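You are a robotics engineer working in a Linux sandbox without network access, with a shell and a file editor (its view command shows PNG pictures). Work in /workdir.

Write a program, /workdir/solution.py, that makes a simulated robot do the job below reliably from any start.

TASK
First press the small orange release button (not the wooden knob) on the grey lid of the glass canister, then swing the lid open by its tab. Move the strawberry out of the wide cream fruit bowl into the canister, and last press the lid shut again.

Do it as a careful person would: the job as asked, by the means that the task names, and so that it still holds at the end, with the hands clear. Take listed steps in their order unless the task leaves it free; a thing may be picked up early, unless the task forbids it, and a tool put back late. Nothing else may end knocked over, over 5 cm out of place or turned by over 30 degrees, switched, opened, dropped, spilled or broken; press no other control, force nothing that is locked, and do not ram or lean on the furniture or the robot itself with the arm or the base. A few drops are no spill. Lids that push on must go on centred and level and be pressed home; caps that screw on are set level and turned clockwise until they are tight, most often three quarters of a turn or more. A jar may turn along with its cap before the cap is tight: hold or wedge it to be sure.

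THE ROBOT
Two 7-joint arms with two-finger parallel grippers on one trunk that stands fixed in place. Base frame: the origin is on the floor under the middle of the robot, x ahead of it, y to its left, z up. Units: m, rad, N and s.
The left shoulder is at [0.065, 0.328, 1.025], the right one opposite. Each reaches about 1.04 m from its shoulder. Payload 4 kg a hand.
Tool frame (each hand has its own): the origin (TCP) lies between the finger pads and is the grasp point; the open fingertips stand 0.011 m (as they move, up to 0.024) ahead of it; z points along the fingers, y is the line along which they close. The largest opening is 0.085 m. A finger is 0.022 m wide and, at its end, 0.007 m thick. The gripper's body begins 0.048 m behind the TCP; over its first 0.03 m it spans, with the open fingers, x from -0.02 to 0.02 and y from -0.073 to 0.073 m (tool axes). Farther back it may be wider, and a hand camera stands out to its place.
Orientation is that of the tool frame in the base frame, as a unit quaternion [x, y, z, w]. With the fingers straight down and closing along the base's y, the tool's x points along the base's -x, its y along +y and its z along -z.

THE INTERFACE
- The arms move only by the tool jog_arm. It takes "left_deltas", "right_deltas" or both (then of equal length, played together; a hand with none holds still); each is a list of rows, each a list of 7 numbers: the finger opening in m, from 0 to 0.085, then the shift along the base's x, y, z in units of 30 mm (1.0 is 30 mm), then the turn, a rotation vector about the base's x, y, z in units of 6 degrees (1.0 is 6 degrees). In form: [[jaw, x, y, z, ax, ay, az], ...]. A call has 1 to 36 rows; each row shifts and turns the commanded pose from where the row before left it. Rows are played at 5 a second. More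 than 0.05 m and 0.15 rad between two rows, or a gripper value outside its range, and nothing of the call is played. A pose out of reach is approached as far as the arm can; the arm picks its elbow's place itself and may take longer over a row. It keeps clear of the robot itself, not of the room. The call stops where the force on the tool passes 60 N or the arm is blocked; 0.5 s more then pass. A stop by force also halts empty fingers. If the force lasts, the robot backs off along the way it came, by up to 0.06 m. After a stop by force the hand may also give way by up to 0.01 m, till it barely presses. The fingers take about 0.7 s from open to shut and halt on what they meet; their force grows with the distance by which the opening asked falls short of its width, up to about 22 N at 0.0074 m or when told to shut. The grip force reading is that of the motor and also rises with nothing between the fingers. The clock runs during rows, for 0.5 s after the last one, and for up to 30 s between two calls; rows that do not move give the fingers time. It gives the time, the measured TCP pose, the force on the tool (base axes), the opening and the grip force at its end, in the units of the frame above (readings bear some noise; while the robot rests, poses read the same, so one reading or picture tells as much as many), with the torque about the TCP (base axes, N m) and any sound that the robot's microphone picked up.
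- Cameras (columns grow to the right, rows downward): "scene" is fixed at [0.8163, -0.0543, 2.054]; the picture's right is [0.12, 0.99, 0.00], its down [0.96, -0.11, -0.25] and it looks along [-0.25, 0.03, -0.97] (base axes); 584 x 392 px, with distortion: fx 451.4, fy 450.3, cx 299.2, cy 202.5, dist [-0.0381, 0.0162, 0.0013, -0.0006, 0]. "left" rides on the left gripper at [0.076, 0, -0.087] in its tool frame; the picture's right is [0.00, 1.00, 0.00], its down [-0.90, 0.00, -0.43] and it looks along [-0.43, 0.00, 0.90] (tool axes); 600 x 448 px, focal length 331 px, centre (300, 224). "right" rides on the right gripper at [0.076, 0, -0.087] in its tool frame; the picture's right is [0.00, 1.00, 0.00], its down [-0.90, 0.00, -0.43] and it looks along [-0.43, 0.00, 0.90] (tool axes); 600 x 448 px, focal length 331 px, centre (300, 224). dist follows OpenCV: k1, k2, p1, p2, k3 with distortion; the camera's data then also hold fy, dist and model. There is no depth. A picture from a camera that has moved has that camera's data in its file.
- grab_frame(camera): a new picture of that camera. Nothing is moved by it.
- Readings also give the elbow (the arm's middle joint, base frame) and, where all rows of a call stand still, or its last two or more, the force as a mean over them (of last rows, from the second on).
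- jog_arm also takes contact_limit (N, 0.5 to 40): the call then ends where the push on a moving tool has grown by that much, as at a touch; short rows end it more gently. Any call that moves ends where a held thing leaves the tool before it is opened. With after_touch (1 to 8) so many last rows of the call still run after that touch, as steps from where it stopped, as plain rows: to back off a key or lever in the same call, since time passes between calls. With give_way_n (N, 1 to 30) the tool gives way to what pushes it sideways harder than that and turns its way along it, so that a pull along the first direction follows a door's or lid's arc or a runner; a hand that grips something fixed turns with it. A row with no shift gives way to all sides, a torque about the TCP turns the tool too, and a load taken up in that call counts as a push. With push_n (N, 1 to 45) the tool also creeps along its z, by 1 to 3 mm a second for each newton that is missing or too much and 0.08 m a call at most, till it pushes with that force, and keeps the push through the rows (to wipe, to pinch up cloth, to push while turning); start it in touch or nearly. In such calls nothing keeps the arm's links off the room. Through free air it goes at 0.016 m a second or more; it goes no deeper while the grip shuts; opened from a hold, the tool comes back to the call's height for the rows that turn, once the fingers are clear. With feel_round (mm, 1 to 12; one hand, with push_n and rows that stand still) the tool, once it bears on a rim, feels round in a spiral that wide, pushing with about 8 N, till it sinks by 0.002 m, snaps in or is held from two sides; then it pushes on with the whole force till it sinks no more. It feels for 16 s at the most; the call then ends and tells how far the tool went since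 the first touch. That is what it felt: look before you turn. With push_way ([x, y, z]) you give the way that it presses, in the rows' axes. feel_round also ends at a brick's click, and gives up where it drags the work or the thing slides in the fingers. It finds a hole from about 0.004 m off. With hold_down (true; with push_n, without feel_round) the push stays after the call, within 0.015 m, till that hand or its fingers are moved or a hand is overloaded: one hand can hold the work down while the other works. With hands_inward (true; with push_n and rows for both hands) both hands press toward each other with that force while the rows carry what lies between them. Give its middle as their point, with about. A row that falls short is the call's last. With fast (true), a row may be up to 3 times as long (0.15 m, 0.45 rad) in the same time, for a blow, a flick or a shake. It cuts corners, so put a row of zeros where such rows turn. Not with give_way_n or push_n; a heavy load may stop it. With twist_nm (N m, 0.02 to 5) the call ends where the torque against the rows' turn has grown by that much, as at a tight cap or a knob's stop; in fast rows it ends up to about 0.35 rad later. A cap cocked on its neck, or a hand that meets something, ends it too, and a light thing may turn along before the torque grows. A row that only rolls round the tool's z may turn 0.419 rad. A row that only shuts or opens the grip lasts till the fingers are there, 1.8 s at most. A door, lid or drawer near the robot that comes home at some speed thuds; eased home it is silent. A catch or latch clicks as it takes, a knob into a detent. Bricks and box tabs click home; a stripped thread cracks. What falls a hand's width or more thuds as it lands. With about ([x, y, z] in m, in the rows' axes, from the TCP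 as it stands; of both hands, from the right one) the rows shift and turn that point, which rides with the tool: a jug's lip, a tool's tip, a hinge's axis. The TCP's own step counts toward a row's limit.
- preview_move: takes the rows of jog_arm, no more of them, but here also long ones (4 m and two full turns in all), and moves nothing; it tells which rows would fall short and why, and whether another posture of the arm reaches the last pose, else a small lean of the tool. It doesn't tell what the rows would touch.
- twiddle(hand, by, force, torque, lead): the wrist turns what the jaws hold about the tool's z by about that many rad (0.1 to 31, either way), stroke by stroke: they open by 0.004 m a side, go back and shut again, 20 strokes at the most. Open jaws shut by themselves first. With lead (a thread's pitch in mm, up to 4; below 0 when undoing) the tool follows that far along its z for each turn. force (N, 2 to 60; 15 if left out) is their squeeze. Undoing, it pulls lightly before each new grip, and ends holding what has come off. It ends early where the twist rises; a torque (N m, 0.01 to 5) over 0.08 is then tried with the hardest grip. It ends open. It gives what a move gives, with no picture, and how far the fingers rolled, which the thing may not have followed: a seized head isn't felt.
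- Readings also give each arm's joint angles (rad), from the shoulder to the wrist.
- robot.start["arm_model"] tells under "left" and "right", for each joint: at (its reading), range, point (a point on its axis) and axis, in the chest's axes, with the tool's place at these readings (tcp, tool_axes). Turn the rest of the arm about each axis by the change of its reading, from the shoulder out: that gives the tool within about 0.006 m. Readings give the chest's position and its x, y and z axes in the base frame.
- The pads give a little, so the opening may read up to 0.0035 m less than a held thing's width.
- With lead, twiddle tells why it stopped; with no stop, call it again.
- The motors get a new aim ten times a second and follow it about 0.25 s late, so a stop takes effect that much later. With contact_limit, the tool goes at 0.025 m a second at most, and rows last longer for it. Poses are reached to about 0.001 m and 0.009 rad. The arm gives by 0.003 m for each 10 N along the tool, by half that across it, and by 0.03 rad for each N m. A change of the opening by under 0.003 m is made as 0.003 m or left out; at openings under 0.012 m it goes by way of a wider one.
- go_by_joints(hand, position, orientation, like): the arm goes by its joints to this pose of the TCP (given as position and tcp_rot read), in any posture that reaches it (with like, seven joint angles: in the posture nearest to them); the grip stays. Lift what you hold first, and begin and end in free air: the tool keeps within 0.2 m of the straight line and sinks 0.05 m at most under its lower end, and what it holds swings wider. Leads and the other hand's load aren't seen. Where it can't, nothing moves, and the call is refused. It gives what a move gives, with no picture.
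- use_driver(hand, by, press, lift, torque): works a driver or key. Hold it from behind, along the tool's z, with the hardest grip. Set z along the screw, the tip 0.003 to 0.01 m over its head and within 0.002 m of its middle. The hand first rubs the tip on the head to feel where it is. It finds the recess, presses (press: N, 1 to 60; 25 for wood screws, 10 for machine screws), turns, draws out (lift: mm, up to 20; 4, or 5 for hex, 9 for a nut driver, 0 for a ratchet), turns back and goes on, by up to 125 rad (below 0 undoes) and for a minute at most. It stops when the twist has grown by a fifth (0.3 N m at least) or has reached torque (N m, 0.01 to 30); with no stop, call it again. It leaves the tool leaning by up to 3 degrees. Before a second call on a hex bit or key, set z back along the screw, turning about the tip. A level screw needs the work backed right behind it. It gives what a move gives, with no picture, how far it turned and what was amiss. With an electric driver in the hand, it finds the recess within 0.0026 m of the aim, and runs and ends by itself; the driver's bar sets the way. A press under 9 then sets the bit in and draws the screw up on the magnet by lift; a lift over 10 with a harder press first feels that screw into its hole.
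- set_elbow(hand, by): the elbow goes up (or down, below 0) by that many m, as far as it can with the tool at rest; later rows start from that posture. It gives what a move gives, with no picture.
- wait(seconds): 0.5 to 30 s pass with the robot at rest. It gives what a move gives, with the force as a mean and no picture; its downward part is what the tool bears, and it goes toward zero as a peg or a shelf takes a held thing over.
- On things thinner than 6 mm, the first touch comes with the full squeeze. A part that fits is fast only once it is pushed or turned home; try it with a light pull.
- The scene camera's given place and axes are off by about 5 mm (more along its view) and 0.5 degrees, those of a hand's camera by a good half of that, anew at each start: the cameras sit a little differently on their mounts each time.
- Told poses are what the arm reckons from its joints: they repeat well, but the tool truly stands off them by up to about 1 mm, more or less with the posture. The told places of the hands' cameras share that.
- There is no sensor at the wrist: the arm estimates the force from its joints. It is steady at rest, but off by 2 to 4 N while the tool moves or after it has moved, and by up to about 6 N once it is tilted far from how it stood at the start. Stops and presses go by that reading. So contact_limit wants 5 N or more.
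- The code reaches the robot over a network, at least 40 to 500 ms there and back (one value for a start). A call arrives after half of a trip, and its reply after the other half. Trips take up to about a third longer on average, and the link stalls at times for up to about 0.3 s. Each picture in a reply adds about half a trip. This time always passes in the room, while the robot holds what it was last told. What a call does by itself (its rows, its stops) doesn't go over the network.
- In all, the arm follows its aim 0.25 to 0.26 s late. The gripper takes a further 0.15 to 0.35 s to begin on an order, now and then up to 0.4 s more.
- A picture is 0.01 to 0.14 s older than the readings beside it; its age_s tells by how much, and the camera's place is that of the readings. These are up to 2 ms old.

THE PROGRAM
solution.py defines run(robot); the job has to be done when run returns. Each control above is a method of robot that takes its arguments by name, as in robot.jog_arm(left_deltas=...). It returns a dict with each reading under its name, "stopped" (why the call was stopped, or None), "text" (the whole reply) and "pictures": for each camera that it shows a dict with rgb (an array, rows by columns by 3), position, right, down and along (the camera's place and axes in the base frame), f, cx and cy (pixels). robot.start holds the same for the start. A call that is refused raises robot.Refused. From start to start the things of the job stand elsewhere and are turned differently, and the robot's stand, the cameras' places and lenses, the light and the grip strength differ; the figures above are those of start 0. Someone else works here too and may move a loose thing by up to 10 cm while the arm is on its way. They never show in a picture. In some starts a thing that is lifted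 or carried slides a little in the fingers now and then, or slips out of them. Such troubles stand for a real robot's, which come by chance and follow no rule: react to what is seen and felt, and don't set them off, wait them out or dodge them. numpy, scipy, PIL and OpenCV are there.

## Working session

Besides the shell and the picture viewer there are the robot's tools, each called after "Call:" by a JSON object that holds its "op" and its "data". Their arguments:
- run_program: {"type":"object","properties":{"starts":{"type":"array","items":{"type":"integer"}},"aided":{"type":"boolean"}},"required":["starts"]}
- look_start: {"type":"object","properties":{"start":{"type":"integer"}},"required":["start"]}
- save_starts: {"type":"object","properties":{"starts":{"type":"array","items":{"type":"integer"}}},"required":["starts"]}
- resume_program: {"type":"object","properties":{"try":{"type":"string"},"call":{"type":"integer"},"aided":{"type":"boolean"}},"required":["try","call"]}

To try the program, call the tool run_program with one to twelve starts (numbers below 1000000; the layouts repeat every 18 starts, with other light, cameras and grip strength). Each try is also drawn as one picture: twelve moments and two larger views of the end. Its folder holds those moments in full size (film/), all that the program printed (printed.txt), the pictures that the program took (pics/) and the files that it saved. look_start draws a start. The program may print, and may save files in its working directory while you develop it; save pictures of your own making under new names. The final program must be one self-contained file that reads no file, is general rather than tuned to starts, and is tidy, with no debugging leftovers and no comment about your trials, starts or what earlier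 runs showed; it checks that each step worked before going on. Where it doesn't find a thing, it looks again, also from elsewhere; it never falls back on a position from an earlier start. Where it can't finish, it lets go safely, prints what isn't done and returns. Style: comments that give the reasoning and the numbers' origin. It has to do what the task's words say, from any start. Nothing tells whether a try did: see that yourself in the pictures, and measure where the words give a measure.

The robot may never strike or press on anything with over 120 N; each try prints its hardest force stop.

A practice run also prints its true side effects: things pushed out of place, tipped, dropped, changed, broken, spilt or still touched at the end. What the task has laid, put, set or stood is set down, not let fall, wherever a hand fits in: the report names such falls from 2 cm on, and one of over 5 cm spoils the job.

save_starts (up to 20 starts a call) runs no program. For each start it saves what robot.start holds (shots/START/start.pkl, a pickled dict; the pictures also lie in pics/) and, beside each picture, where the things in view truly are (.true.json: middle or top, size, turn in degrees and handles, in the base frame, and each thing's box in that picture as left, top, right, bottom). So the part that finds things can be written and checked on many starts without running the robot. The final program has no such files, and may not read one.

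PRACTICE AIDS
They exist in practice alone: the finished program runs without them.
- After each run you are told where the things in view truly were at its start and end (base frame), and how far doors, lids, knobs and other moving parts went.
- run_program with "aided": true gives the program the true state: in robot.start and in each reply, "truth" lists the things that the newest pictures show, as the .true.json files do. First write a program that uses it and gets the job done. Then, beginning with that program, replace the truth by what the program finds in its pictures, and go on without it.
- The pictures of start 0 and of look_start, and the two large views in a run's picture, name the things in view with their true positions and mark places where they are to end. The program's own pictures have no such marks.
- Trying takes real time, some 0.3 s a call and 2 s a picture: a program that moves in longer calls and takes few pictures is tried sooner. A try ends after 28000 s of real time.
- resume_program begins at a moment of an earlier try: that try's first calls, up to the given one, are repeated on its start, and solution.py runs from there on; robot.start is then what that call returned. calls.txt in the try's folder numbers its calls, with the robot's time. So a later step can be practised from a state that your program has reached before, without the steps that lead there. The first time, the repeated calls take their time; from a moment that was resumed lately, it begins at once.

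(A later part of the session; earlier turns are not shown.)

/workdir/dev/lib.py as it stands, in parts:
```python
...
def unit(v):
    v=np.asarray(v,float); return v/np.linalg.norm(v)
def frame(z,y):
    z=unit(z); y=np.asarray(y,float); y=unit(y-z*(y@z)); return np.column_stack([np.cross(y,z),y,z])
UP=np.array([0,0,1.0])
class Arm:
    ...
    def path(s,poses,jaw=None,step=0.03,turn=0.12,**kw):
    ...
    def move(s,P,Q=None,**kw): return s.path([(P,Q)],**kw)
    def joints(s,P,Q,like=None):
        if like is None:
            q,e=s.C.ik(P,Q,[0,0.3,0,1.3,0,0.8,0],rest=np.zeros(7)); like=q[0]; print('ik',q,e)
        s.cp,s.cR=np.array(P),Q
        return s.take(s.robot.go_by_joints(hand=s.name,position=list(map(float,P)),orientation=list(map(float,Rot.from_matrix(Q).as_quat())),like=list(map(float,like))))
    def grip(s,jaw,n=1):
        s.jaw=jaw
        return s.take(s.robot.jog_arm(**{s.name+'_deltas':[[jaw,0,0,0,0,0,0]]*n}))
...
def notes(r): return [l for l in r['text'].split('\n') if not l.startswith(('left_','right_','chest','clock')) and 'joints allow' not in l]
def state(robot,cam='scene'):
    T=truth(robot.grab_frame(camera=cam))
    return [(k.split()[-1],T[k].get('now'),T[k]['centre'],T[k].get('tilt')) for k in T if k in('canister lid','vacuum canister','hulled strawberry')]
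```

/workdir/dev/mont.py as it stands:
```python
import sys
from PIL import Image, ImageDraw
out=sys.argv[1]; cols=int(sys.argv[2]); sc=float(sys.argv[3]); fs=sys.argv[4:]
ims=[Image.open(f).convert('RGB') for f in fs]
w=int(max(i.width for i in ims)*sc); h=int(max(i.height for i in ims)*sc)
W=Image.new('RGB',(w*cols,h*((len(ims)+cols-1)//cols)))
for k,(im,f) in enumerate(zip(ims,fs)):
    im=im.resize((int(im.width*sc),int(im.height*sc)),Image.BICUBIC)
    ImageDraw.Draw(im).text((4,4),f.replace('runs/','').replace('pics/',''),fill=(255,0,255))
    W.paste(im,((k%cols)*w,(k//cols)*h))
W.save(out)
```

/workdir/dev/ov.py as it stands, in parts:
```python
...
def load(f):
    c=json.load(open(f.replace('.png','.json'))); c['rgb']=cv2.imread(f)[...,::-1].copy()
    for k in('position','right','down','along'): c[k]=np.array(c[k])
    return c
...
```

```bash
cd /workdir; D=$(ls -d runs/* | tail -1); grep -v STOPPED $D/printed.txt | head -4; tail -1 $D/calls.txt;  python3 dev/mont.py dev/z.png 3 1 $(ls $D/pics/*right.png $D/pics/*left.png)
```

```text
above p [0.6674 0.0859 1.0948] [ 0.0007 -0.001  -0.0002] F [0.3 1.7 2.5] w 0.028 gf 1.2 q [ 0.688  0.719  0.234  0.773 -0.188  1.173 -1.487] [] [('strawberry', None, [0.673, 0.093, 1.078], 43), ('canister', None, [0.675, 0.093, 0.979], 0)]
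in1 p [0.687  0.0969 1.0478] [ 0.     -0.0003  0.0004] F [0.4 0.5 1.9] w 0.028 gf 0.2 q [ 0.635  0.962  0.229  0.379 -0.211  1.457 -1.525] [] [('strawberry', None, [0.691, 0.102, 1.029], 39), ('canister', None, [0.675, 0.093, 0.979], 0)]
in2 p [0.6836 0.0946 1.0279] [0.0011 0.0004 0.012 ] F [-0.6  0.4  1.4] w 0.028 gf 0.9 q [ 0.602  1.129  0.258  0.038 -0.255  1.702 -1.564] ['right hand out of reach, approached as far as the arm can: r'] [('strawberry', None, [0.687, 0.099, 1.01], 37), ('canister', None, [0.675, 0.093, 0.979], 0)]
in3 p [0.6823 0.094  1.0203] [0. 0. 0.] F [1.5 0.5 2.2] w 0.028 gf 0.3 q [ 0.62   1.07   0.246  0.201 -0.232  1.606 -1.545] ['stopped in row 6 (right hand): the force on the tool changed'] [('strawberry', None, [0.686, 0.099, 1.002], 37), ('canister', None, [0.675, 0.092, 0.979], 0)]
180 252.3 s grab_frame
```

View /workdir/dev/z.png

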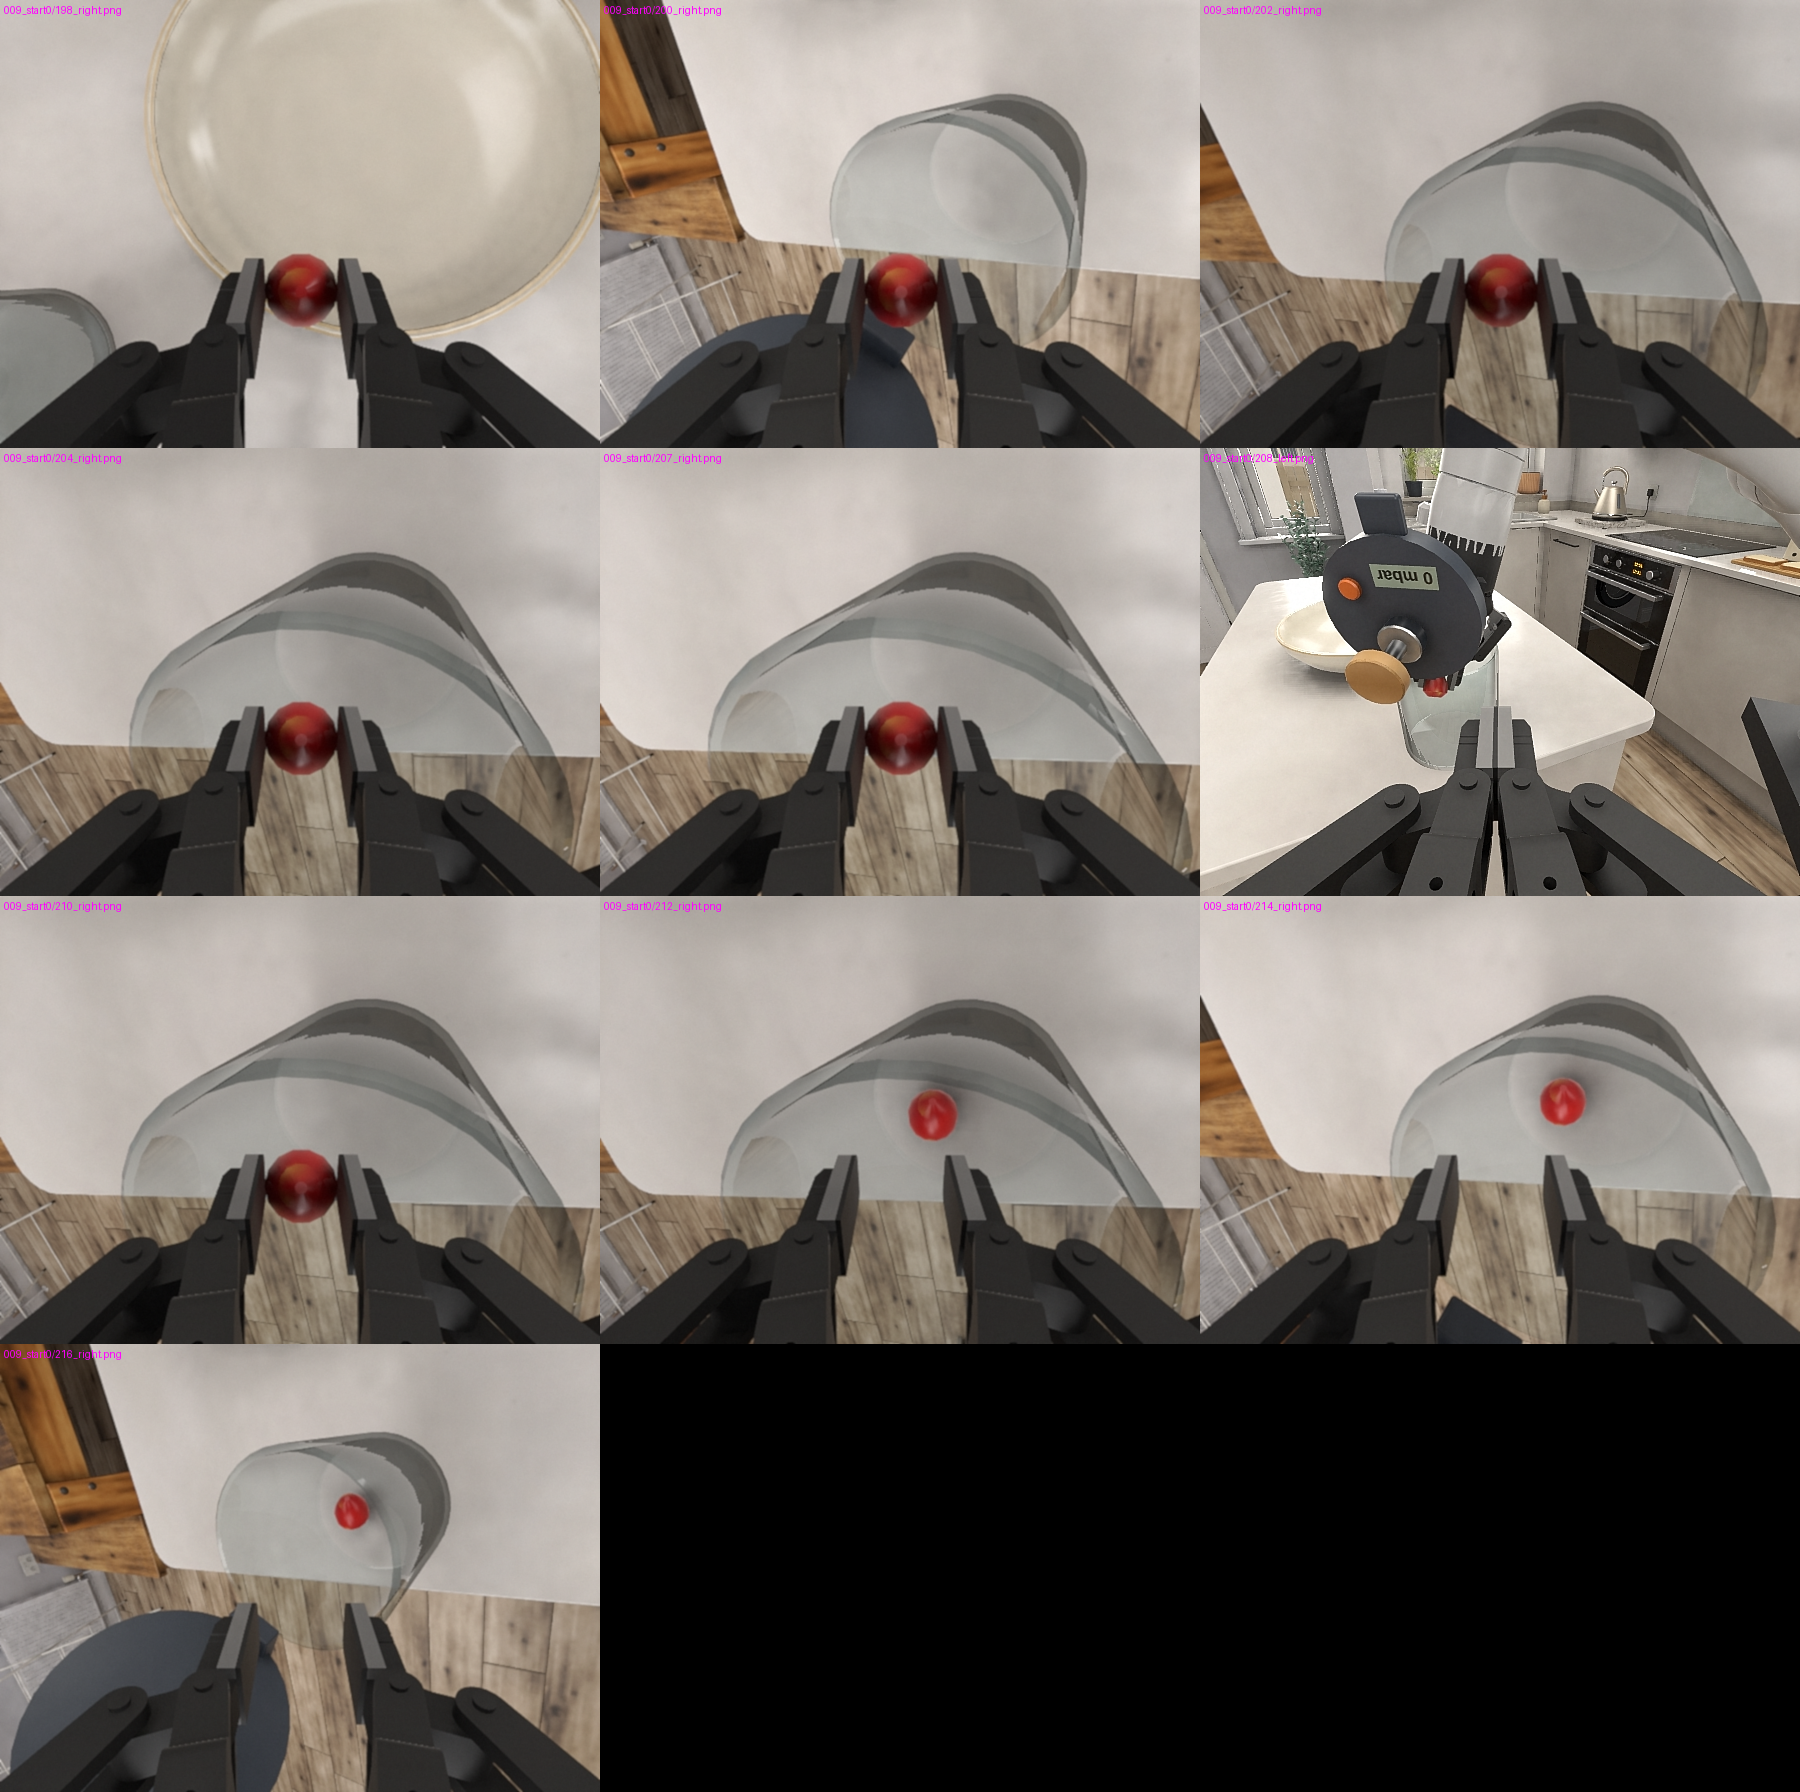

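```bash
cd /workdir; 
cat > dev/e7.py <<'E'
def run(robot):
    c=np.array([0.675,0.0925,1.055]); a=np.radians(-77.5); u=np.array([np.cos(a),np.sin(a),0]); v=np.cross(UP,u); pv=c-0.067*u-0.002*UP
    L=Arm(robot,'left'); A=Arm(robot,'right')
    def st(tag,pic=True):
        r=A.r
        print(tag,'p',A.p,A.p-A.cp,'F',A.F,'w',A.w,'gf',r['right_finger_force'],notes(r),[k for k in r if 'sound' in k or 'hear' in k],state(robot,'left')[::2] if pic else '')
    G=c+u*0.076-v*0.008; Q=frame(v,np.cross(v,u))
    def pose(al,back=0):
        M=Rot.from_rotvec(-v*np.radians(al)).as_matrix(); return pv+M@(G-pv)-v*back,M@Q
    def arc(als,**kw): A.path([pose(al) for al in als],**kw)
    A.move(A.cp+[-0.08,-0.08,0.04]); A.grip(0.035)
    A.joints(*pose(100,0.08)); A.move(*pose(100)); A.grip(0.014); st('fork')
    arc(np.arange(96,9,-4.)); st('12')
    for al in (6,4,3,2,1,0,-1,-2,-3,-4,-5,-6):
        arc([al]); st(f'al {al}')
        if A.F[2]>15: break
    arc([0]); A.grip(0.03); A.move(*pose(0,0.08)); st('out')
E
cat dev/lib.py dev/kin.py dev/start.py dev/e7.py > solution.py
python3 - <<'E'
import pickle,numpy as np,cv2
from scipy.spatial.transform import Rotation as Rot
np.set_printoptions(precision=2,suppress=True,linewidth=200)
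ims=[]
for s in range(18):
    d=pickle.load(open(f'/workdir/shots/{s}/start.pkl','rb'))
    for h in ('left','right'):
        c=d['pictures'][h]; R=Rot.from_quat(d[h+'_tcp_rot']).as_matrix()
        if s<6: print(s,h,1000*R.T@(c['position']-d[h+'_position']),1000*R.T@c['along'],1000*R.T@c['right'],c['f'],c['cx'],c['cy'],[k for k in c if k in('dist','fy')])
        ims.append(np.hstack([c['rgb'][265:385,95:195],c['rgb'][265:385,405:505]]))
W=np.vstack([np.hstack(ims[i*6:i*6+6]) for i in range(6)])
cv2.imwrite('/workdir/dev/z.png',cv2.resize(W[...,::-1],None,fx=1.5,fy=1.5,interpolation=cv2.INTER_CUBIC))
E
```

```text
0 left [ 75.1   0.2 -87.4] [-430.1    1.2  902.7] [  -1.3 1000.    -2. ] 330.9 300.0 224.0 []
0 right [ 77.2    0.85 -86.  ] [-430.5     1.46  902.6 ] [  -0.5 1000.    -1.9] 330.9 300.0 224.0 []
1 left [ 76.9   0.8 -87.1] [-430.8   -0.4  902.5] [  -0.4 1000.     0.2] 330.9 300.0 224.0 []
1 right [ 76.4  -0.8 -86.2] [-430.5   -0.7  902.6] [  -0.6 1000.     0.6] 330.9 300.0 224.0 []
2 left [ 77.    -0.37 -87.1 ] [-431.2    0.6  902.3] [   0.4 1000.    -0.4] 330.9 300.0 224.0 []
2 right [ 75.2  -0.4 -84.7] [-431.3   -0.2  902.2] [  -0.5 1000.     0. ] 330.9 300.0 224.0 []
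3 left [ 76.9  -0.8 -86.9] [-432.    -0.2  901.9] [   0.7 1000.     0.6] 330.9 300.0 224.0 []
3 right [ 75.7   0.1 -86.2] [-431.7   -0.9  902. ] [  -0.2 1000.     0.9] 330.9 300.0 224.0 []
4 left [ 75.43  -0.27 -86.95] [-429.19    0.61  903.16] [  -0.5 1000.    -0.8] 330.9 300.0 224.0 []
4 right [ 76.6    0.77 -86.1 ] [-429.3    -0.51  903.2 ] [  -0.5 1000.     0.3] 330.9 300.0 224.0 []
5 left [ 75.5   0.3 -87. ] [-429.4    -0.35  903.1 ] [  -0.6  1000.01    0.1 ] 330.9 300.0 224.0 []
5 right [ 77.17   0.6  -86.25] [-429.81   -0.7   902.94] [  -1.7 1000.    -0. ] 330.9 300.0 224.0 []
```

Call:
{"op": "resume_program", "data": {"try": "009_start0", "call": 180, "aided": true}}

```text
start 0: the program ran to its end; ended at 296 s after 36 calls; force stops 0; side effects: none; picture: runs/010_start0/film.png
truly, at the start (base frame, m): canister vent button middle [0.712, 0.076, 1.067], slid to -0.0 (shut 0.0, open 0.003); canister lid middle [0.675, 0.092, 1.055], turned to -0.0 degrees (shut 0.0, open 100.0); hulled strawberry middle [0.893, -0.045, 0.936], turned -135.0 degrees; vacuum canister middle [0.675, 0.093, 0.979], turned 12.0 degrees; canister pump middle [0.671, 0.108, 1.115], slid to -0.0 (shut 0.0, open 0.028)
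truly, at the end (base frame, m): canister vent button middle [0.712, 0.074, 1.071], slid to -0.0 (shut 0.0, open 0.003); canister lid middle [0.675, 0.091, 1.058], turned to 2.6 degrees (shut 0.0, open 100.0); hulled strawberry middle [0.688, 0.098, 0.936], turned 160.0 degrees; vacuum canister middle [0.674, 0.092, 0.979], turned 11.0 degrees; canister pump middle [0.671, 0.109, 1.118], slid to -0.0 (shut 0.0, open 0.028); stoneware fruit bowl middle [0.935, -0.087, 0.948], turned -135.0 degrees
truly, parts that move: canister vent button slides from 0 (shut) to 3 (open) mm: -0 at the start, -0 to -0 on the way, -0 at the end; canister lid turns from 0 (shut) to 100 (open) degrees: -0 at the start, -0 to 99.9 on the way, 2.6 at the end; canister pump slides from 0 (shut) to 28 (open) mm: -0 at the start, -0 to -0 on the way, -0 at the end
79], 0)]
al 3 p [0.6836 0.0172 1.0632] [0.     0.0003 0.0007] F [1.2 2.3 3.6] w 0.0141 gf 0.1 [] [] [('lid', 2.6, [0.675, 0.091, 1.058], None), ('canister', None, [0.674, 0.092, 0.979], 0)]
al 2 p [0.6837 0.017  1.0643] [0.0001 0.0003 0.0043] F [1.7 2.6 2.7] w 0.0141 gf 0.1 ['right hand out of reach, approached as far as the arm can: row 1 (row 1: joint 5, 7 at its end (1 is at the shoulder); short by 0.005 m and 0.035 rad)'] [] [('lid', 2.6, [0.675, 0.091, 1.058], None), ('canister', None, [0.674, 0.092, 0.979], 0)]
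al 1 p [0.6837 0.0171 1.0615] [0.0001 0.0005 0.004 ] F [-0.3  2.8  4.4] w 0.0141 gf 0.2 [] [] [('lid', 2.6, [0.675, 0.091, 1.058], None), ('canister', None, [0.674, 0.092, 0.979], 0)]
al 0 p [0.6834 0.0161 1.0602] [-0.0002 -0.0005  0.0052] F [0.8 2.7 4. ] w 0.0141 gf 0.0 [] [] [('lid', 2.6, [0.675, 0.091, 1.058], None), ('canister', None, [0.674, 0.092, 0.979], 0)]
al -1 p [0.6832 0.0161 1.0614] [-0.0004 -0.0005  0.0089] F [-0.2  2.2  2.1] w 0.0141 gf 0.0 ['right hand out of reach, approached as far as the arm can: row 1 (row 1: joint 5, 7 at its end (1 is at the shoulder); short by 0.004 m and 0.017 rad)'] [] [('lid', 2.6, [0.675, 0.091, 1.058], None), ('canister', None, [0.674, 0.092, 0.979], 0)]
al -2 p [0.6832 0.0162 1.0594] [-0.0004 -0.0004  0.0094] F [0.8 4.2 2.7] w 0.0141 gf 0.0 [] [] [('lid', 2.5, [0.675, 0.091, 1.058], None), ('canister', None, [0.674, 0.092, 0.979], 0)]
al -3 p [0.6833 0.0164 1.0583] [-0.0003 -0.0003  0.0108] F [-0.1  2.4  4.5] w 0.0144 gf 0.0 [] [] [('lid', 2.1, [0.675, 0.091, 1.058], None), ('canister', None, [0.674, 0.092, 0.979], 0)]
al -4 p [0.6833 0.0163 1.0578] [-0.0003 -0.0005  0.0128] F [0.  2.2 5.2] w 0.0144 gf 0.7 ['right hand out of reach, approached as far as the arm can: row 1 (row 1: joint 5, 7 at its end (1 is at the shoulder); short by 0.004 m and 0.017 rad)'] [] [('lid', 2.1, [0.675, 0.091, 1.057], None), ('canister', None, [0.674, 0.092, 0.979], 0)]
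al -5 p [0.6831 0.0162 1.0574] [-0.0005 -0.0007  0.0149] F [0.  2.9 6.4] w 0.0147 gf 1.3 [] [] [('lid', 1.8, [0.675, 0.091, 1.057], None), ('canister', None, [0.674, 0.092, 0.979], 0)]
al -6 p [0.6831 0.0162 1.0569] [-0.0004 -0.0009  0.0169] F [-2.4  1.9  6.8] w 0.0147 gf 1.6 [] [] [('lid', 1.6, [0.675, 0.091, 1.057], None), ('canister', None, [0.674, 0.092, 0.979], 0)]
out p [ 0.6063 -0.0012  1.0675] [ 0.0008 -0.0005  0.0125] F [0.  2.4 3.7] w 0.0301 gf 0.1 [] [] [('lid', 2.6, [0.675, 0.091, 1.058], None), ('canister', None, [0.674, 0.092, 0.979], 0)]
```

View /workdir/dev/z.png

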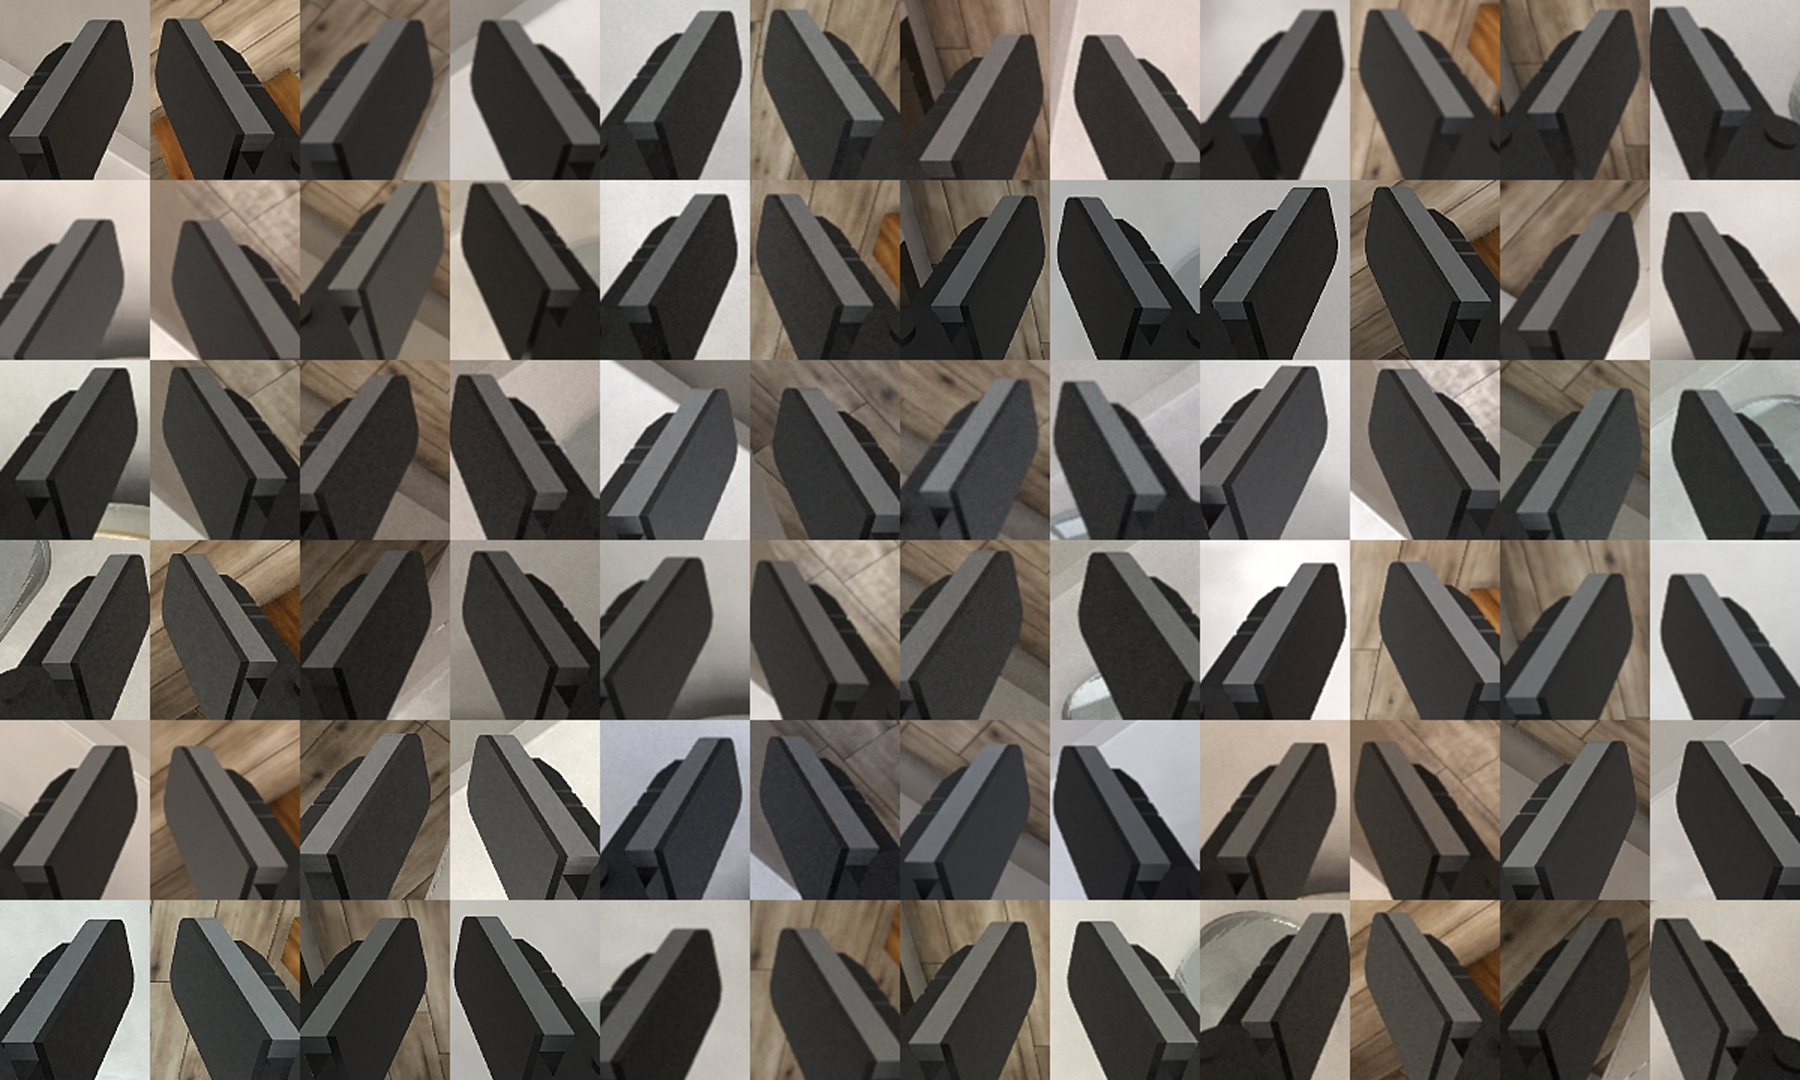

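```bash
cd /workdir; tail -1 runs/010_start0/calls.txt
cat > dev/e8.py <<'E'
def run(robot):
    c=np.array([0.674,0.092,1.055]); a=np.radians(-79); u=np.array([np.cos(a),np.sin(a),0]); v=np.cross(UP,u); pv=c-0.067*u-0.002*UP
    L=Arm(robot,'left'); A=Arm(robot,'right')
    def st(tag,pic=True):
        r=A.r
        cam=robot.grab_frame(camera='right')['pictures']['right']
        print(tag,'p',A.p,A.p-A.cp,'F',A.F,notes(r),[k for k in r if 'sound' in k or 'hear' in k],1000*A.R.T@(cam['position']-A.p),state(robot,'left')[:1] if pic else '')
    A.move(A.cp+[-0.05,-0.05,0.08]); A.grip(0)
    d=unit([0.6,0.8,0]); th=np.radians(35); z=d*np.sin(th)-UP*np.cos(th); Q=frame(z,np.cross(z,UP)); e=np.array([-0.011,0,0.024])
    P=c+u*0.052+UP*0.009-Q@e
    A.joints(P+UP*0.05-d*0.03,Q); A.move(P+UP*0.008); st('above')
    for k in range(6,-16,-2):
        A.move(P+UP*0.001*k); st(f'{k}')
        if A.F[2]>28: break
    A.move(P+UP*0.03); st('up')
    print(A.r['text'])
E
cat dev/lib.py dev/kin.py dev/start.py dev/e8.py > solution.py
```

```text
216 295.8 s grab_frame
```

Call:
{"op": "resume_program", "data": {"try": "010_start0", "call": 216, "aided": true}}

```text
start 0: the program ran to its end; ended at 338 s after 42 calls; force stops 0; side effects: none; picture: runs/011_start0/film.png
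truly, at the start (base frame, m): canister vent button middle [0.712, 0.076, 1.067], slid to -0.0 (shut 0.0, open 0.003); canister lid middle [0.675, 0.092, 1.055], turned to -0.0 degrees (shut 0.0, open 100.0); hulled strawberry middle [0.893, -0.045, 0.936], turned -135.0 degrees; vacuum canister middle [0.675, 0.093, 0.979], turned 12.0 degrees; canister pump middle [0.671, 0.108, 1.115], slid to -0.0 (shut 0.0, open 0.028)
truly, at the end (base frame, m): canister vent button middle [0.688, 0.057, 1.067], slid to -0.0 (shut 0.0, open 0.003); canister lid middle [0.657, 0.084, 1.055], turned to -0.0 degrees (shut 0.0, open 100.0); hulled strawberry middle [0.672, 0.086, 0.936], turned 144.0 degrees; vacuum canister middle [0.657, 0.085, 0.979], turned -5.0 degrees; canister pump middle [0.658, 0.1, 1.115], slid to -0.0 (shut 0.0, open 0.028); stoneware fruit bowl middle [0.935, -0.087, 0.948], turned -135.0 degrees
truly, parts that move: canister vent button slides from 0 (shut) to 3 (open) mm: -0 at the start, -0 to -0 on the way, -0 at the end; canister lid turns from 0 (shut) to 100 (open) degrees: -0 at the start, -0 to 99.9 on the way, -0 at the end; canister pump slides from 0 (shut) to 28 (open) mm: -0 at the start, -0 to -0 on the way, -0 at the end
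0.084, 1.055], None)]
4 p [0.6811 0.0367 1.094 ] [ 0.     -0.0005  0.    ] F [0.6 2.6 3.3] [] [] [ 76.0639  -0.8183 -86.4303] [('lid', -0.0, [0.657, 0.084, 1.055], None)]
2 p [0.6811 0.0368 1.0921] [ 0.     -0.0004  0.0001] F [0.8 2.1 1.7] [] [] [ 76.2524  -0.9381 -86.4208] [('lid', -0.0, [0.657, 0.084, 1.055], None)]
0 p [0.6814 0.0367 1.0903] [ 0.0003 -0.0005  0.0003] F [0.2 2.3 2.5] [] [] [ 75.8924  -0.8183 -86.1842] [('lid', -0.0, [0.657, 0.084, 1.055], None)]
-2 p [0.6814 0.0366 1.0892] [ 0.0003 -0.0006  0.0012] F [-0.4  0.6  4.9] [] [] [ 76.2919  -1.1765 -86.3179] [('lid', -0.0, [0.657, 0.084, 1.055], None)]
-4 p [0.6813 0.0366 1.0891] [ 0.0002 -0.0006  0.0031] F [-0.6  0.4  6.8] [] [] [ 76.0952  -1.1229 -86.187 ] [('lid', -0.0, [0.657, 0.084, 1.055], None)]
-6 p [0.6813 0.0366 1.0891] [ 0.0002 -0.0006  0.0051] F [-1.6 -1.   8.9] [] [] [ 76.0353  -1.0839 -86.0932] [('lid', -0.0, [0.657, 0.084, 1.055], None)]
-8 p [0.6812 0.0366 1.089 ] [ 0.0001 -0.0006  0.007 ] F [-0.7 -0.6 10.1] [] [] [ 76.0793  -0.9596 -86.1186] [('lid', -0.0, [0.657, 0.084, 1.055], None)]
-10 p [0.6812 0.0366 1.089 ] [ 0.0001 -0.0006  0.009 ] F [-1.7 -1.9 12.2] [] [] [ 75.9092  -0.9314 -86.2554] [('lid', -0.0, [0.657, 0.084, 1.055], None)]
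-12 p [0.6811 0.0365 1.089 ] [ 0.     -0.0007  0.011 ] F [-2.  -2.3 13.9] [] [] [ 76.1726  -1.3853 -86.1544] [('lid', -0.0, [0.657, 0.084, 1.055], None)]
-14 p [0.6811 0.0365 1.0889] [ 0.     -0.0007  0.0129] F [-2.6 -2.7 15.7] [] [] [ 76.3232  -1.3483 -86.263 ] [('lid', -0.0, [0.657, 0.084, 1.055], None)]
up p [0.6807 0.0372 1.1199] [-0.0004  0.     -0.0001] F [0.  0.7 1.1] [] [] [ 75.5809  -0.7452 -85.6438] [('lid', -0.0, [0.657, 0.084, 1.055], None)]
clock: 337.2
left_position: [0.5298, 0.3002, 1.1297]
left_tcp_rot: [0.614, -0.419, 0.552, 0.379]
left_wrist_force: [1.4, 2.7, -1.4]
left_torque: [0.01, -0.06, -0.25]
left_gripper_width: 0.0
left_finger_force: 13.0
left_joint angles: [-0.653, 0.548, -0.04, 1.808, -1.306, 1.656, 2.375]
left_elbow: [0.231, 0.4668, 1.384]
right_position: [0.6807, 0.0372, 1.1199]
right_tcp_rot: [0.853, 0.427, 0.269, -0.134]
right_wrist_force: [0.0, 0.7, 1.1]
right_torque: [-0.01, 0.12, 0.16]
right_gripper_width: 0.0
right_finger_force: 18.1
right_joint angles: [0.393, 0.628, -0.038, 0.916, -0.298, 1.068, 0.585]
right_elbow: [0.291, -0.2401, 1.365]
right joints allow a turn about the tool's z of: [3.84, -2.793]
chest position: [0.0001, 0.0, 1.0247]
chest axes: [[1.0, 0.0, 0.0001], [0.0, 1.0, 0.0], [-0.0001, 0.0, 1.0]]
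```

```bash
cd /workdir; D=$(ls -d runs/* | tail -1); head -14 $D/printed.txt
```

```text
ik [[ 0.3817  0.5544 -0.0016  0.9816 -0.3406  1.0908  0.6229]] [0.]
above p [0.6811 0.037  1.098 ] [ 0.     -0.0002  0.    ] F [0.7 2.2 0.2] [] [] [ 76.0067  -0.8183 -86.3482] [('lid', -0.0, [0.657, 0.084, 1.055], None)]
6 p [0.6811 0.0369 1.096 ] [ 0.     -0.0003  0.    ] F [0.1 2.7 1.8] [] [] [ 76.0389  -0.6183 -86.5696] [('lid', -0.0, [0.657, 0.084, 1.055], None)]
4 p [0.6811 0.0367 1.094 ] [ 0.     -0.0005  0.    ] F [0.6 2.6 3.3] [] [] [ 76.0639  -0.8183 -86.4303] [('lid', -0.0, [0.657, 0.084, 1.055], None)]
2 p [0.6811 0.0368 1.0921] [ 0.     -0.0004  0.0001] F [0.8 2.1 1.7] [] [] [ 76.2524  -0.9381 -86.4208] [('lid', -0.0, [0.657, 0.084, 1.055], None)]
0 p [0.6814 0.0367 1.0903] [ 0.0003 -0.0005  0.0003] F [0.2 2.3 2.5] [] [] [ 75.8924  -0.8183 -86.1842] [('lid', -0.0, [0.657, 0.084, 1.055], None)]
-2 p [0.6814 0.0366 1.0892] [ 0.0003 -0.0006  0.0012] F [-0.4  0.6  4.9] [] [] [ 76.2919  -1.1765 -86.3179] [('lid', -0.0, [0.657, 0.084, 1.055], None)]
-4 p [0.6813 0.0366 1.0891] [ 0.0002 -0.0006  0.0031] F [-0.6  0.4  6.8] [] [] [ 76.0952  -1.1229 -86.187 ] [('lid', -0.0, [0.657, 0.084, 1.055], None)]
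-6 p [0.6813 0.0366 1.0891] [ 0.0002 -0.0006  0.0051] F [-1.6 -1.   8.9] [] [] [ 76.0353  -1.0839 -86.0932] [('lid', -0.0, [0.657, 0.084, 1.055], None)]
-8 p [0.6812 0.0366 1.089 ] [ 0.0001 -0.0006  0.007 ] F [-0.7 -0.6 10.1] [] [] [ 76.0793  -0.9596 -86.1186] [('lid', -0.0, [0.657, 0.084, 1.055], None)]
-10 p [0.6812 0.0366 1.089 ] [ 0.0001 -0.0006  0.009 ] F [-1.7 -1.9 12.2] [] [] [ 75.9092  -0.9314 -86.2554] [('lid', -0.0, [0.657, 0.084, 1.055], None)]
-12 p [0.6811 0.0365 1.089 ] [ 0.     -0.0007  0.011 ] F [-2.  -2.3 13.9] [] [] [ 76.1726  -1.3853 -86.1544] [('lid', -0.0, [0.657, 0.084, 1.055], None)]
-14 p [0.6811 0.0365 1.0889] [ 0.     -0.0007  0.0129] F [-2.6 -2.7 15.7] [] [] [ 76.3232  -1.3483 -86.263 ] [('lid', -0.0, [0.657, 0.084, 1.055], None)]
up p [0.6807 0.0372 1.1199] [-0.0004  0.     -0.0001] F [0.  0.7 1.1] [] [] [ 75.5809  -0.7452 -85.6438] [('lid', -0.0, [0.657, 0.084, 1.055], None)]
```

```bash
cd /workdir; D=$(ls -d runs/* | tail -1); ls $D/film $D/pics | grep png | tr '\n' ' '; sed -n '216,224p' $D/calls.txt; head -3 runs/010_start0/printed.txt | cut -c1-300; python3 dev/mont.py dev/z.png 3 1 $(ls $D/film/*.png | head -4) $(ls $D/pics/*left.png | head -2)
```

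```text
00_252s.png 01_266s.png 02_266s.png 03_280s.png 04_280s.png 05_297s.png 06_297s.png 07_313s.png 08_313s.png 09_330s.png 10_330s.png 11_338s.png 259_left.png 265_right.png 266_left.png 268_right.png 269_left.png 271_right.png 272_left.png 274_right.png 275_left.png 277_right.png 278_left.png 280_right.png 281_left.png 283_right.png 284_left.png 286_right.png 287_left.png 290_right.png 291_left.png 293_right.png 294_left.png 296_right.png 297_left.png 299_right.png 300_left.png 302_right.png 303_left.png 216 297.1 s grab_frame
217 299.2 s jog_arm
218 301.0 s jog_arm
219 312.9 s go_by_joints
220 314.3 s jog_arm
221 314.6 s grab_frame
222 315.0 s grab_frame
223 316.1 s jog_arm
224 316.4 s grab_frame
ik [[ 1.1203  0.559   0.0008  1.6514  2.0117  1.0495 -2.1554]] [0.]
fork p [0.6469 0.1825 1.1937] [0.     0.0002 0.0002] F [0.4 2.4 4.2] w 0.0141 gf 0.1 [] [] [('lid', 99.9, [0.658, 0.17, 1.119], None), ('canister', None, [0.675, 0.092, 0.979], 0)]
12 p [0.6827 0.0194 1.0846] [-0.0002 -0.0006 -0.0001] F [0.9 2.  3.2] w 0.0141 gf 0.2 [] [] [('lid', 10.9, [0.674, 0.093, 1.068], None), ('canister', None, [0.674, 0.092, 0.979], 0)]
```

View /workdir/dev/z.png

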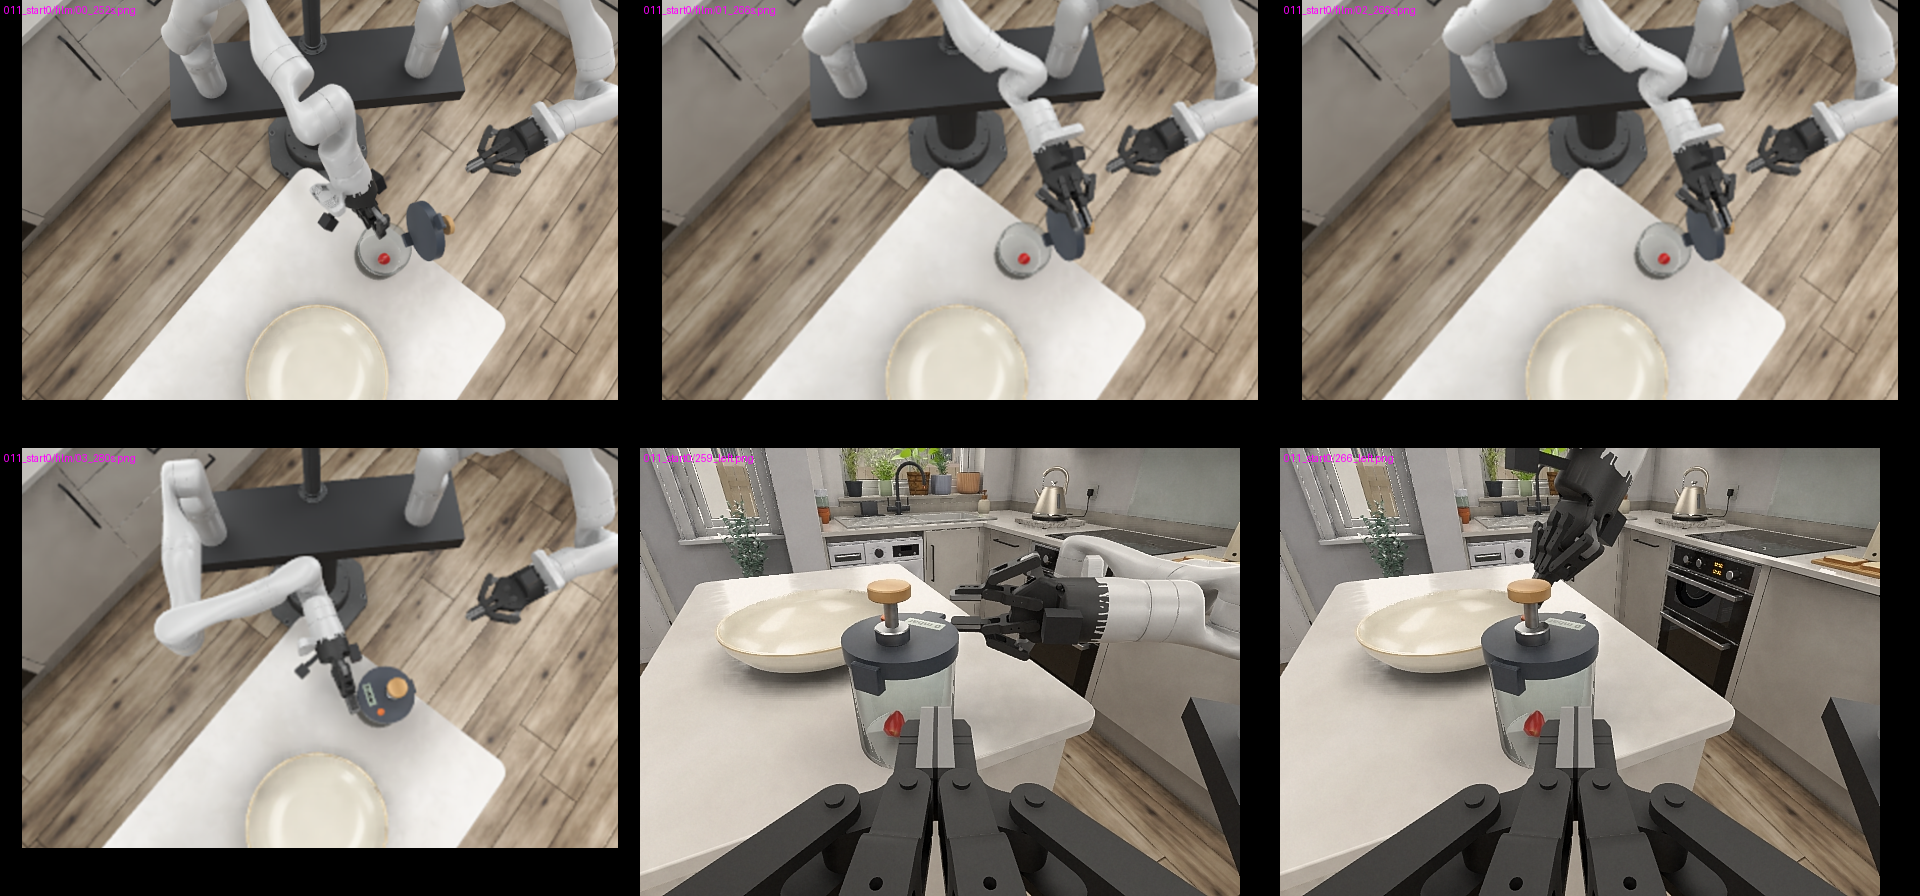

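```bash
cd /workdir; python3 - <<'E'
s=open('dev/e8.py').read()
s=s.replace("A.move(A.cp+[-0.05,-0.05,0.08]); A.grip(0)","A.move(A.cp+[-0.02,-0.2,0.2]); A.grip(0)")
s=s.replace("A.joints(P+UP*0.05-d*0.03,Q); A.move","A.joints(P+[-0.1,-0.25,0.13],Q); st('flip'); A.move(P+UP*0.05-d*0.03); A.move")
s=s.replace("print(A.r['text'])","")
s=s.replace("range(6,-16,-2)","range(4,-22,-2)")
open('dev/e8.py','w').write(s)
E
cat dev/lib.py dev/kin.py dev/start.py dev/e8.py > solution.py
```

```text
(no output)
```

Call:
{"op": "resume_program", "data": {"try": "010_start0", "call": 216, "aided": true}}

```text
start 0: the program ran to its end; ended at 347 s after 51 calls; force stops 0; side effects: none; picture: runs/012_start0/film.png
truly, at the start (base frame, m): canister vent button middle [0.712, 0.076, 1.067], slid to -0.0 (shut 0.0, open 0.003); canister lid middle [0.675, 0.092, 1.055], turned to -0.0 degrees (shut 0.0, open 100.0); hulled strawberry middle [0.893, -0.045, 0.936], turned -135.0 degrees; vacuum canister middle [0.675, 0.093, 0.979], turned 12.0 degrees; canister pump middle [0.671, 0.108, 1.115], slid to -0.0 (shut 0.0, open 0.028)
truly, at the end (base frame, m): canister vent button middle [0.688, 0.057, 1.067], slid to -0.0 (shut 0.0, open 0.003); canister lid middle [0.657, 0.084, 1.055], turned to -0.0 degrees (shut 0.0, open 100.0); hulled strawberry middle [0.672, 0.086, 0.936], turned 144.0 degrees; vacuum canister middle [0.657, 0.085, 0.979], turned -5.0 degrees; canister pump middle [0.658, 0.1, 1.115], slid to -0.0 (shut 0.0, open 0.028); stoneware fruit bowl middle [0.935, -0.087, 0.948], turned -135.0 degrees
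truly, parts that move: canister vent button slides from 0 (shut) to 3 (open) mm: -0 at the start, -0 to 0.2 on the way, -0 at the end; canister lid turns from 0 (shut) to 100 (open) degrees: -0 at the start, -0 to -0 on the way, -0 at the end; canister pump slides from 0 (shut) to 28 (open) mm: -0 at the start, -0 to -0 on the way, -0 at the end
ik [[-0.0636  0.2485 -0.0007  1.1921 -0.512   1.3638  1.0106]] [0.]
flip p [ 0.5816 -0.2125  1.2193] [ 0.0005  0.0003 -0.0007] F [1.6 3.2 2.7] [] [] [ 76.2099  -1.2781 -86.4798] [('lid', -0.0, [0.657, 0.084, 1.055], None)]
above p [0.6804 0.0365 1.098 ] [-0.0007 -0.0007  0.    ] F [1.  1.9 0.9] [] [] [ 75.9087  -0.6574 -86.3248] [('lid', -0.0, [0.657, 0.084, 1.055], None)]
4 p [0.6806 0.0363 1.0936] [-0.0005 -0.0009 -0.0004] F [0.6 2.5 2.4] [] [] [ 76.1615  -0.858  -86.5142] [('lid', -0.0, [0.657, 0.084, 1.055], None)]
2 p [0.6807 0.0371 1.0918] [-0.0004 -0.0001 -0.0002] F [-0.3  2.4  2.4] [] [] [ 76.1453  -1.1979 -86.2814] [('lid', -0.0, [0.657, 0.084, 1.055], None)]
0 p [0.6806 0.0371 1.09  ] [-0.0005 -0.0001  0.    ] F [0.8 1.8 2.1] [] [] [ 76.0076  -0.9775 -86.0122] [('lid', -0.0, [0.657, 0.084, 1.055], None)]
-2 p [0.6806 0.0372 1.0893] [-0.0005  0.      0.0013] F [0.7 1.6 3. ] [] [] [ 75.9237  -0.991  -86.1504] [('lid', -0.0, [0.657, 0.084, 1.055], None)]
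-4 p [0.6805 0.0371 1.0892] [-0.0006 -0.0001  0.0032] F [0.6 2.  5. ] [] [] [ 75.9796  -0.9192 -86.2865] [('lid', -0.0, [0.657, 0.084, 1.055], None)]
-6 p [0.6805 0.037  1.0892] [-0.0006 -0.0002  0.0052] F [0.9 2.  6.9] [] [] [ 76.3302  -0.6915 -86.2352] [('lid', -0.0, [0.657, 0.084, 1.055], None)]
-8 p [0.6804 0.037  1.0891] [-0.0007 -0.0002  0.0071] F [0.8 1.8 8.7] [] [] [ 76.1028  -0.8771 -86.3731] [('lid', -0.0, [0.657, 0.084, 1.055], None)]
-10 p [0.6803 0.037  1.0891] [-0.0008 -0.0002  0.0091] F [ 0.5  1.5 10.5] [] [] [ 75.913   -0.8838 -86.1167] [('lid', -0.0, [0.657, 0.084, 1.055], None)]
-12 p [0.6803 0.037  1.0891] [-0.0008 -0.0002  0.0111] F [-0.1  1.2 12.2] [] [] [ 75.8584  -0.7337 -86.2259] [('lid', -0.0, [0.657, 0.084, 1.055], None)]
-14 p [0.6802 0.0369 1.089 ] [-0.0009 -0.0003  0.013 ] F [-0.8  0.8 13.8] [] [] [ 76.227   -1.0394 -86.0633] [('lid', -0.0, [0.657, 0.084, 1.055], None)]
-16 p [0.6803 0.0369 1.089 ] [-0.0008 -0.0003  0.015 ] F [-2.7  0.1 16. ] [] [] [ 76.1136  -1.0593 -86.1455] [('lid', -0.0, [0.657, 0.084, 1.055], None)]
-18 p [0.6802 0.0369 1.089 ] [-0.0009 -0.0003  0.017 ] F [-2.9 -0.1 17.7] [] [] [ 76.2852  -0.9183 -85.9548] [('lid', -0.0, [0.657, 0.084, 1.055], None)]
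-20 p [0.6802 0.0369 1.0889] [-0.0009 -0.0003  0.0189] F [-3.  -0.2 19.7] [] [] [ 76.229   -1.0612 -86.2179] [('lid', -0.0, [0.657, 0.084, 1.055], None)]
up p [0.6806 0.0363 1.1194] [-0.0005 -0.0009 -0.0006] F [0.8 0.7 0.9] [] [] [ 76.3543  -1.2133 -86.4438] [('lid', -0.0, [0.657, 0.084, 1.055], None)]
```

```bash
cd /workdir; D=$(ls -d runs/* | tail -1); head -6 $D/printed.txt
```

```text
ik [[-0.0636  0.2485 -0.0007  1.1921 -0.512   1.3638  1.0106]] [0.]
flip p [ 0.5816 -0.2125  1.2193] [ 0.0005  0.0003 -0.0007] F [1.6 3.2 2.7] [] [] [ 76.2099  -1.2781 -86.4798] [('lid', -0.0, [0.657, 0.084, 1.055], None)]
above p [0.6804 0.0365 1.098 ] [-0.0007 -0.0007  0.    ] F [1.  1.9 0.9] [] [] [ 75.9087  -0.6574 -86.3248] [('lid', -0.0, [0.657, 0.084, 1.055], None)]
4 p [0.6806 0.0363 1.0936] [-0.0005 -0.0009 -0.0004] F [0.6 2.5 2.4] [] [] [ 76.1615  -0.858  -86.5142] [('lid', -0.0, [0.657, 0.084, 1.055], None)]
2 p [0.6807 0.0371 1.0918] [-0.0004 -0.0001 -0.0002] F [-0.3  2.4  2.4] [] [] [ 76.1453  -1.1979 -86.2814] [('lid', -0.0, [0.657, 0.084, 1.055], None)]
0 p [0.6806 0.0371 1.09  ] [-0.0005 -0.0001  0.    ] F [0.8 1.8 2.1] [] [] [ 76.0076  -0.9775 -86.0122] [('lid', -0.0, [0.657, 0.084, 1.055], None)]
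```

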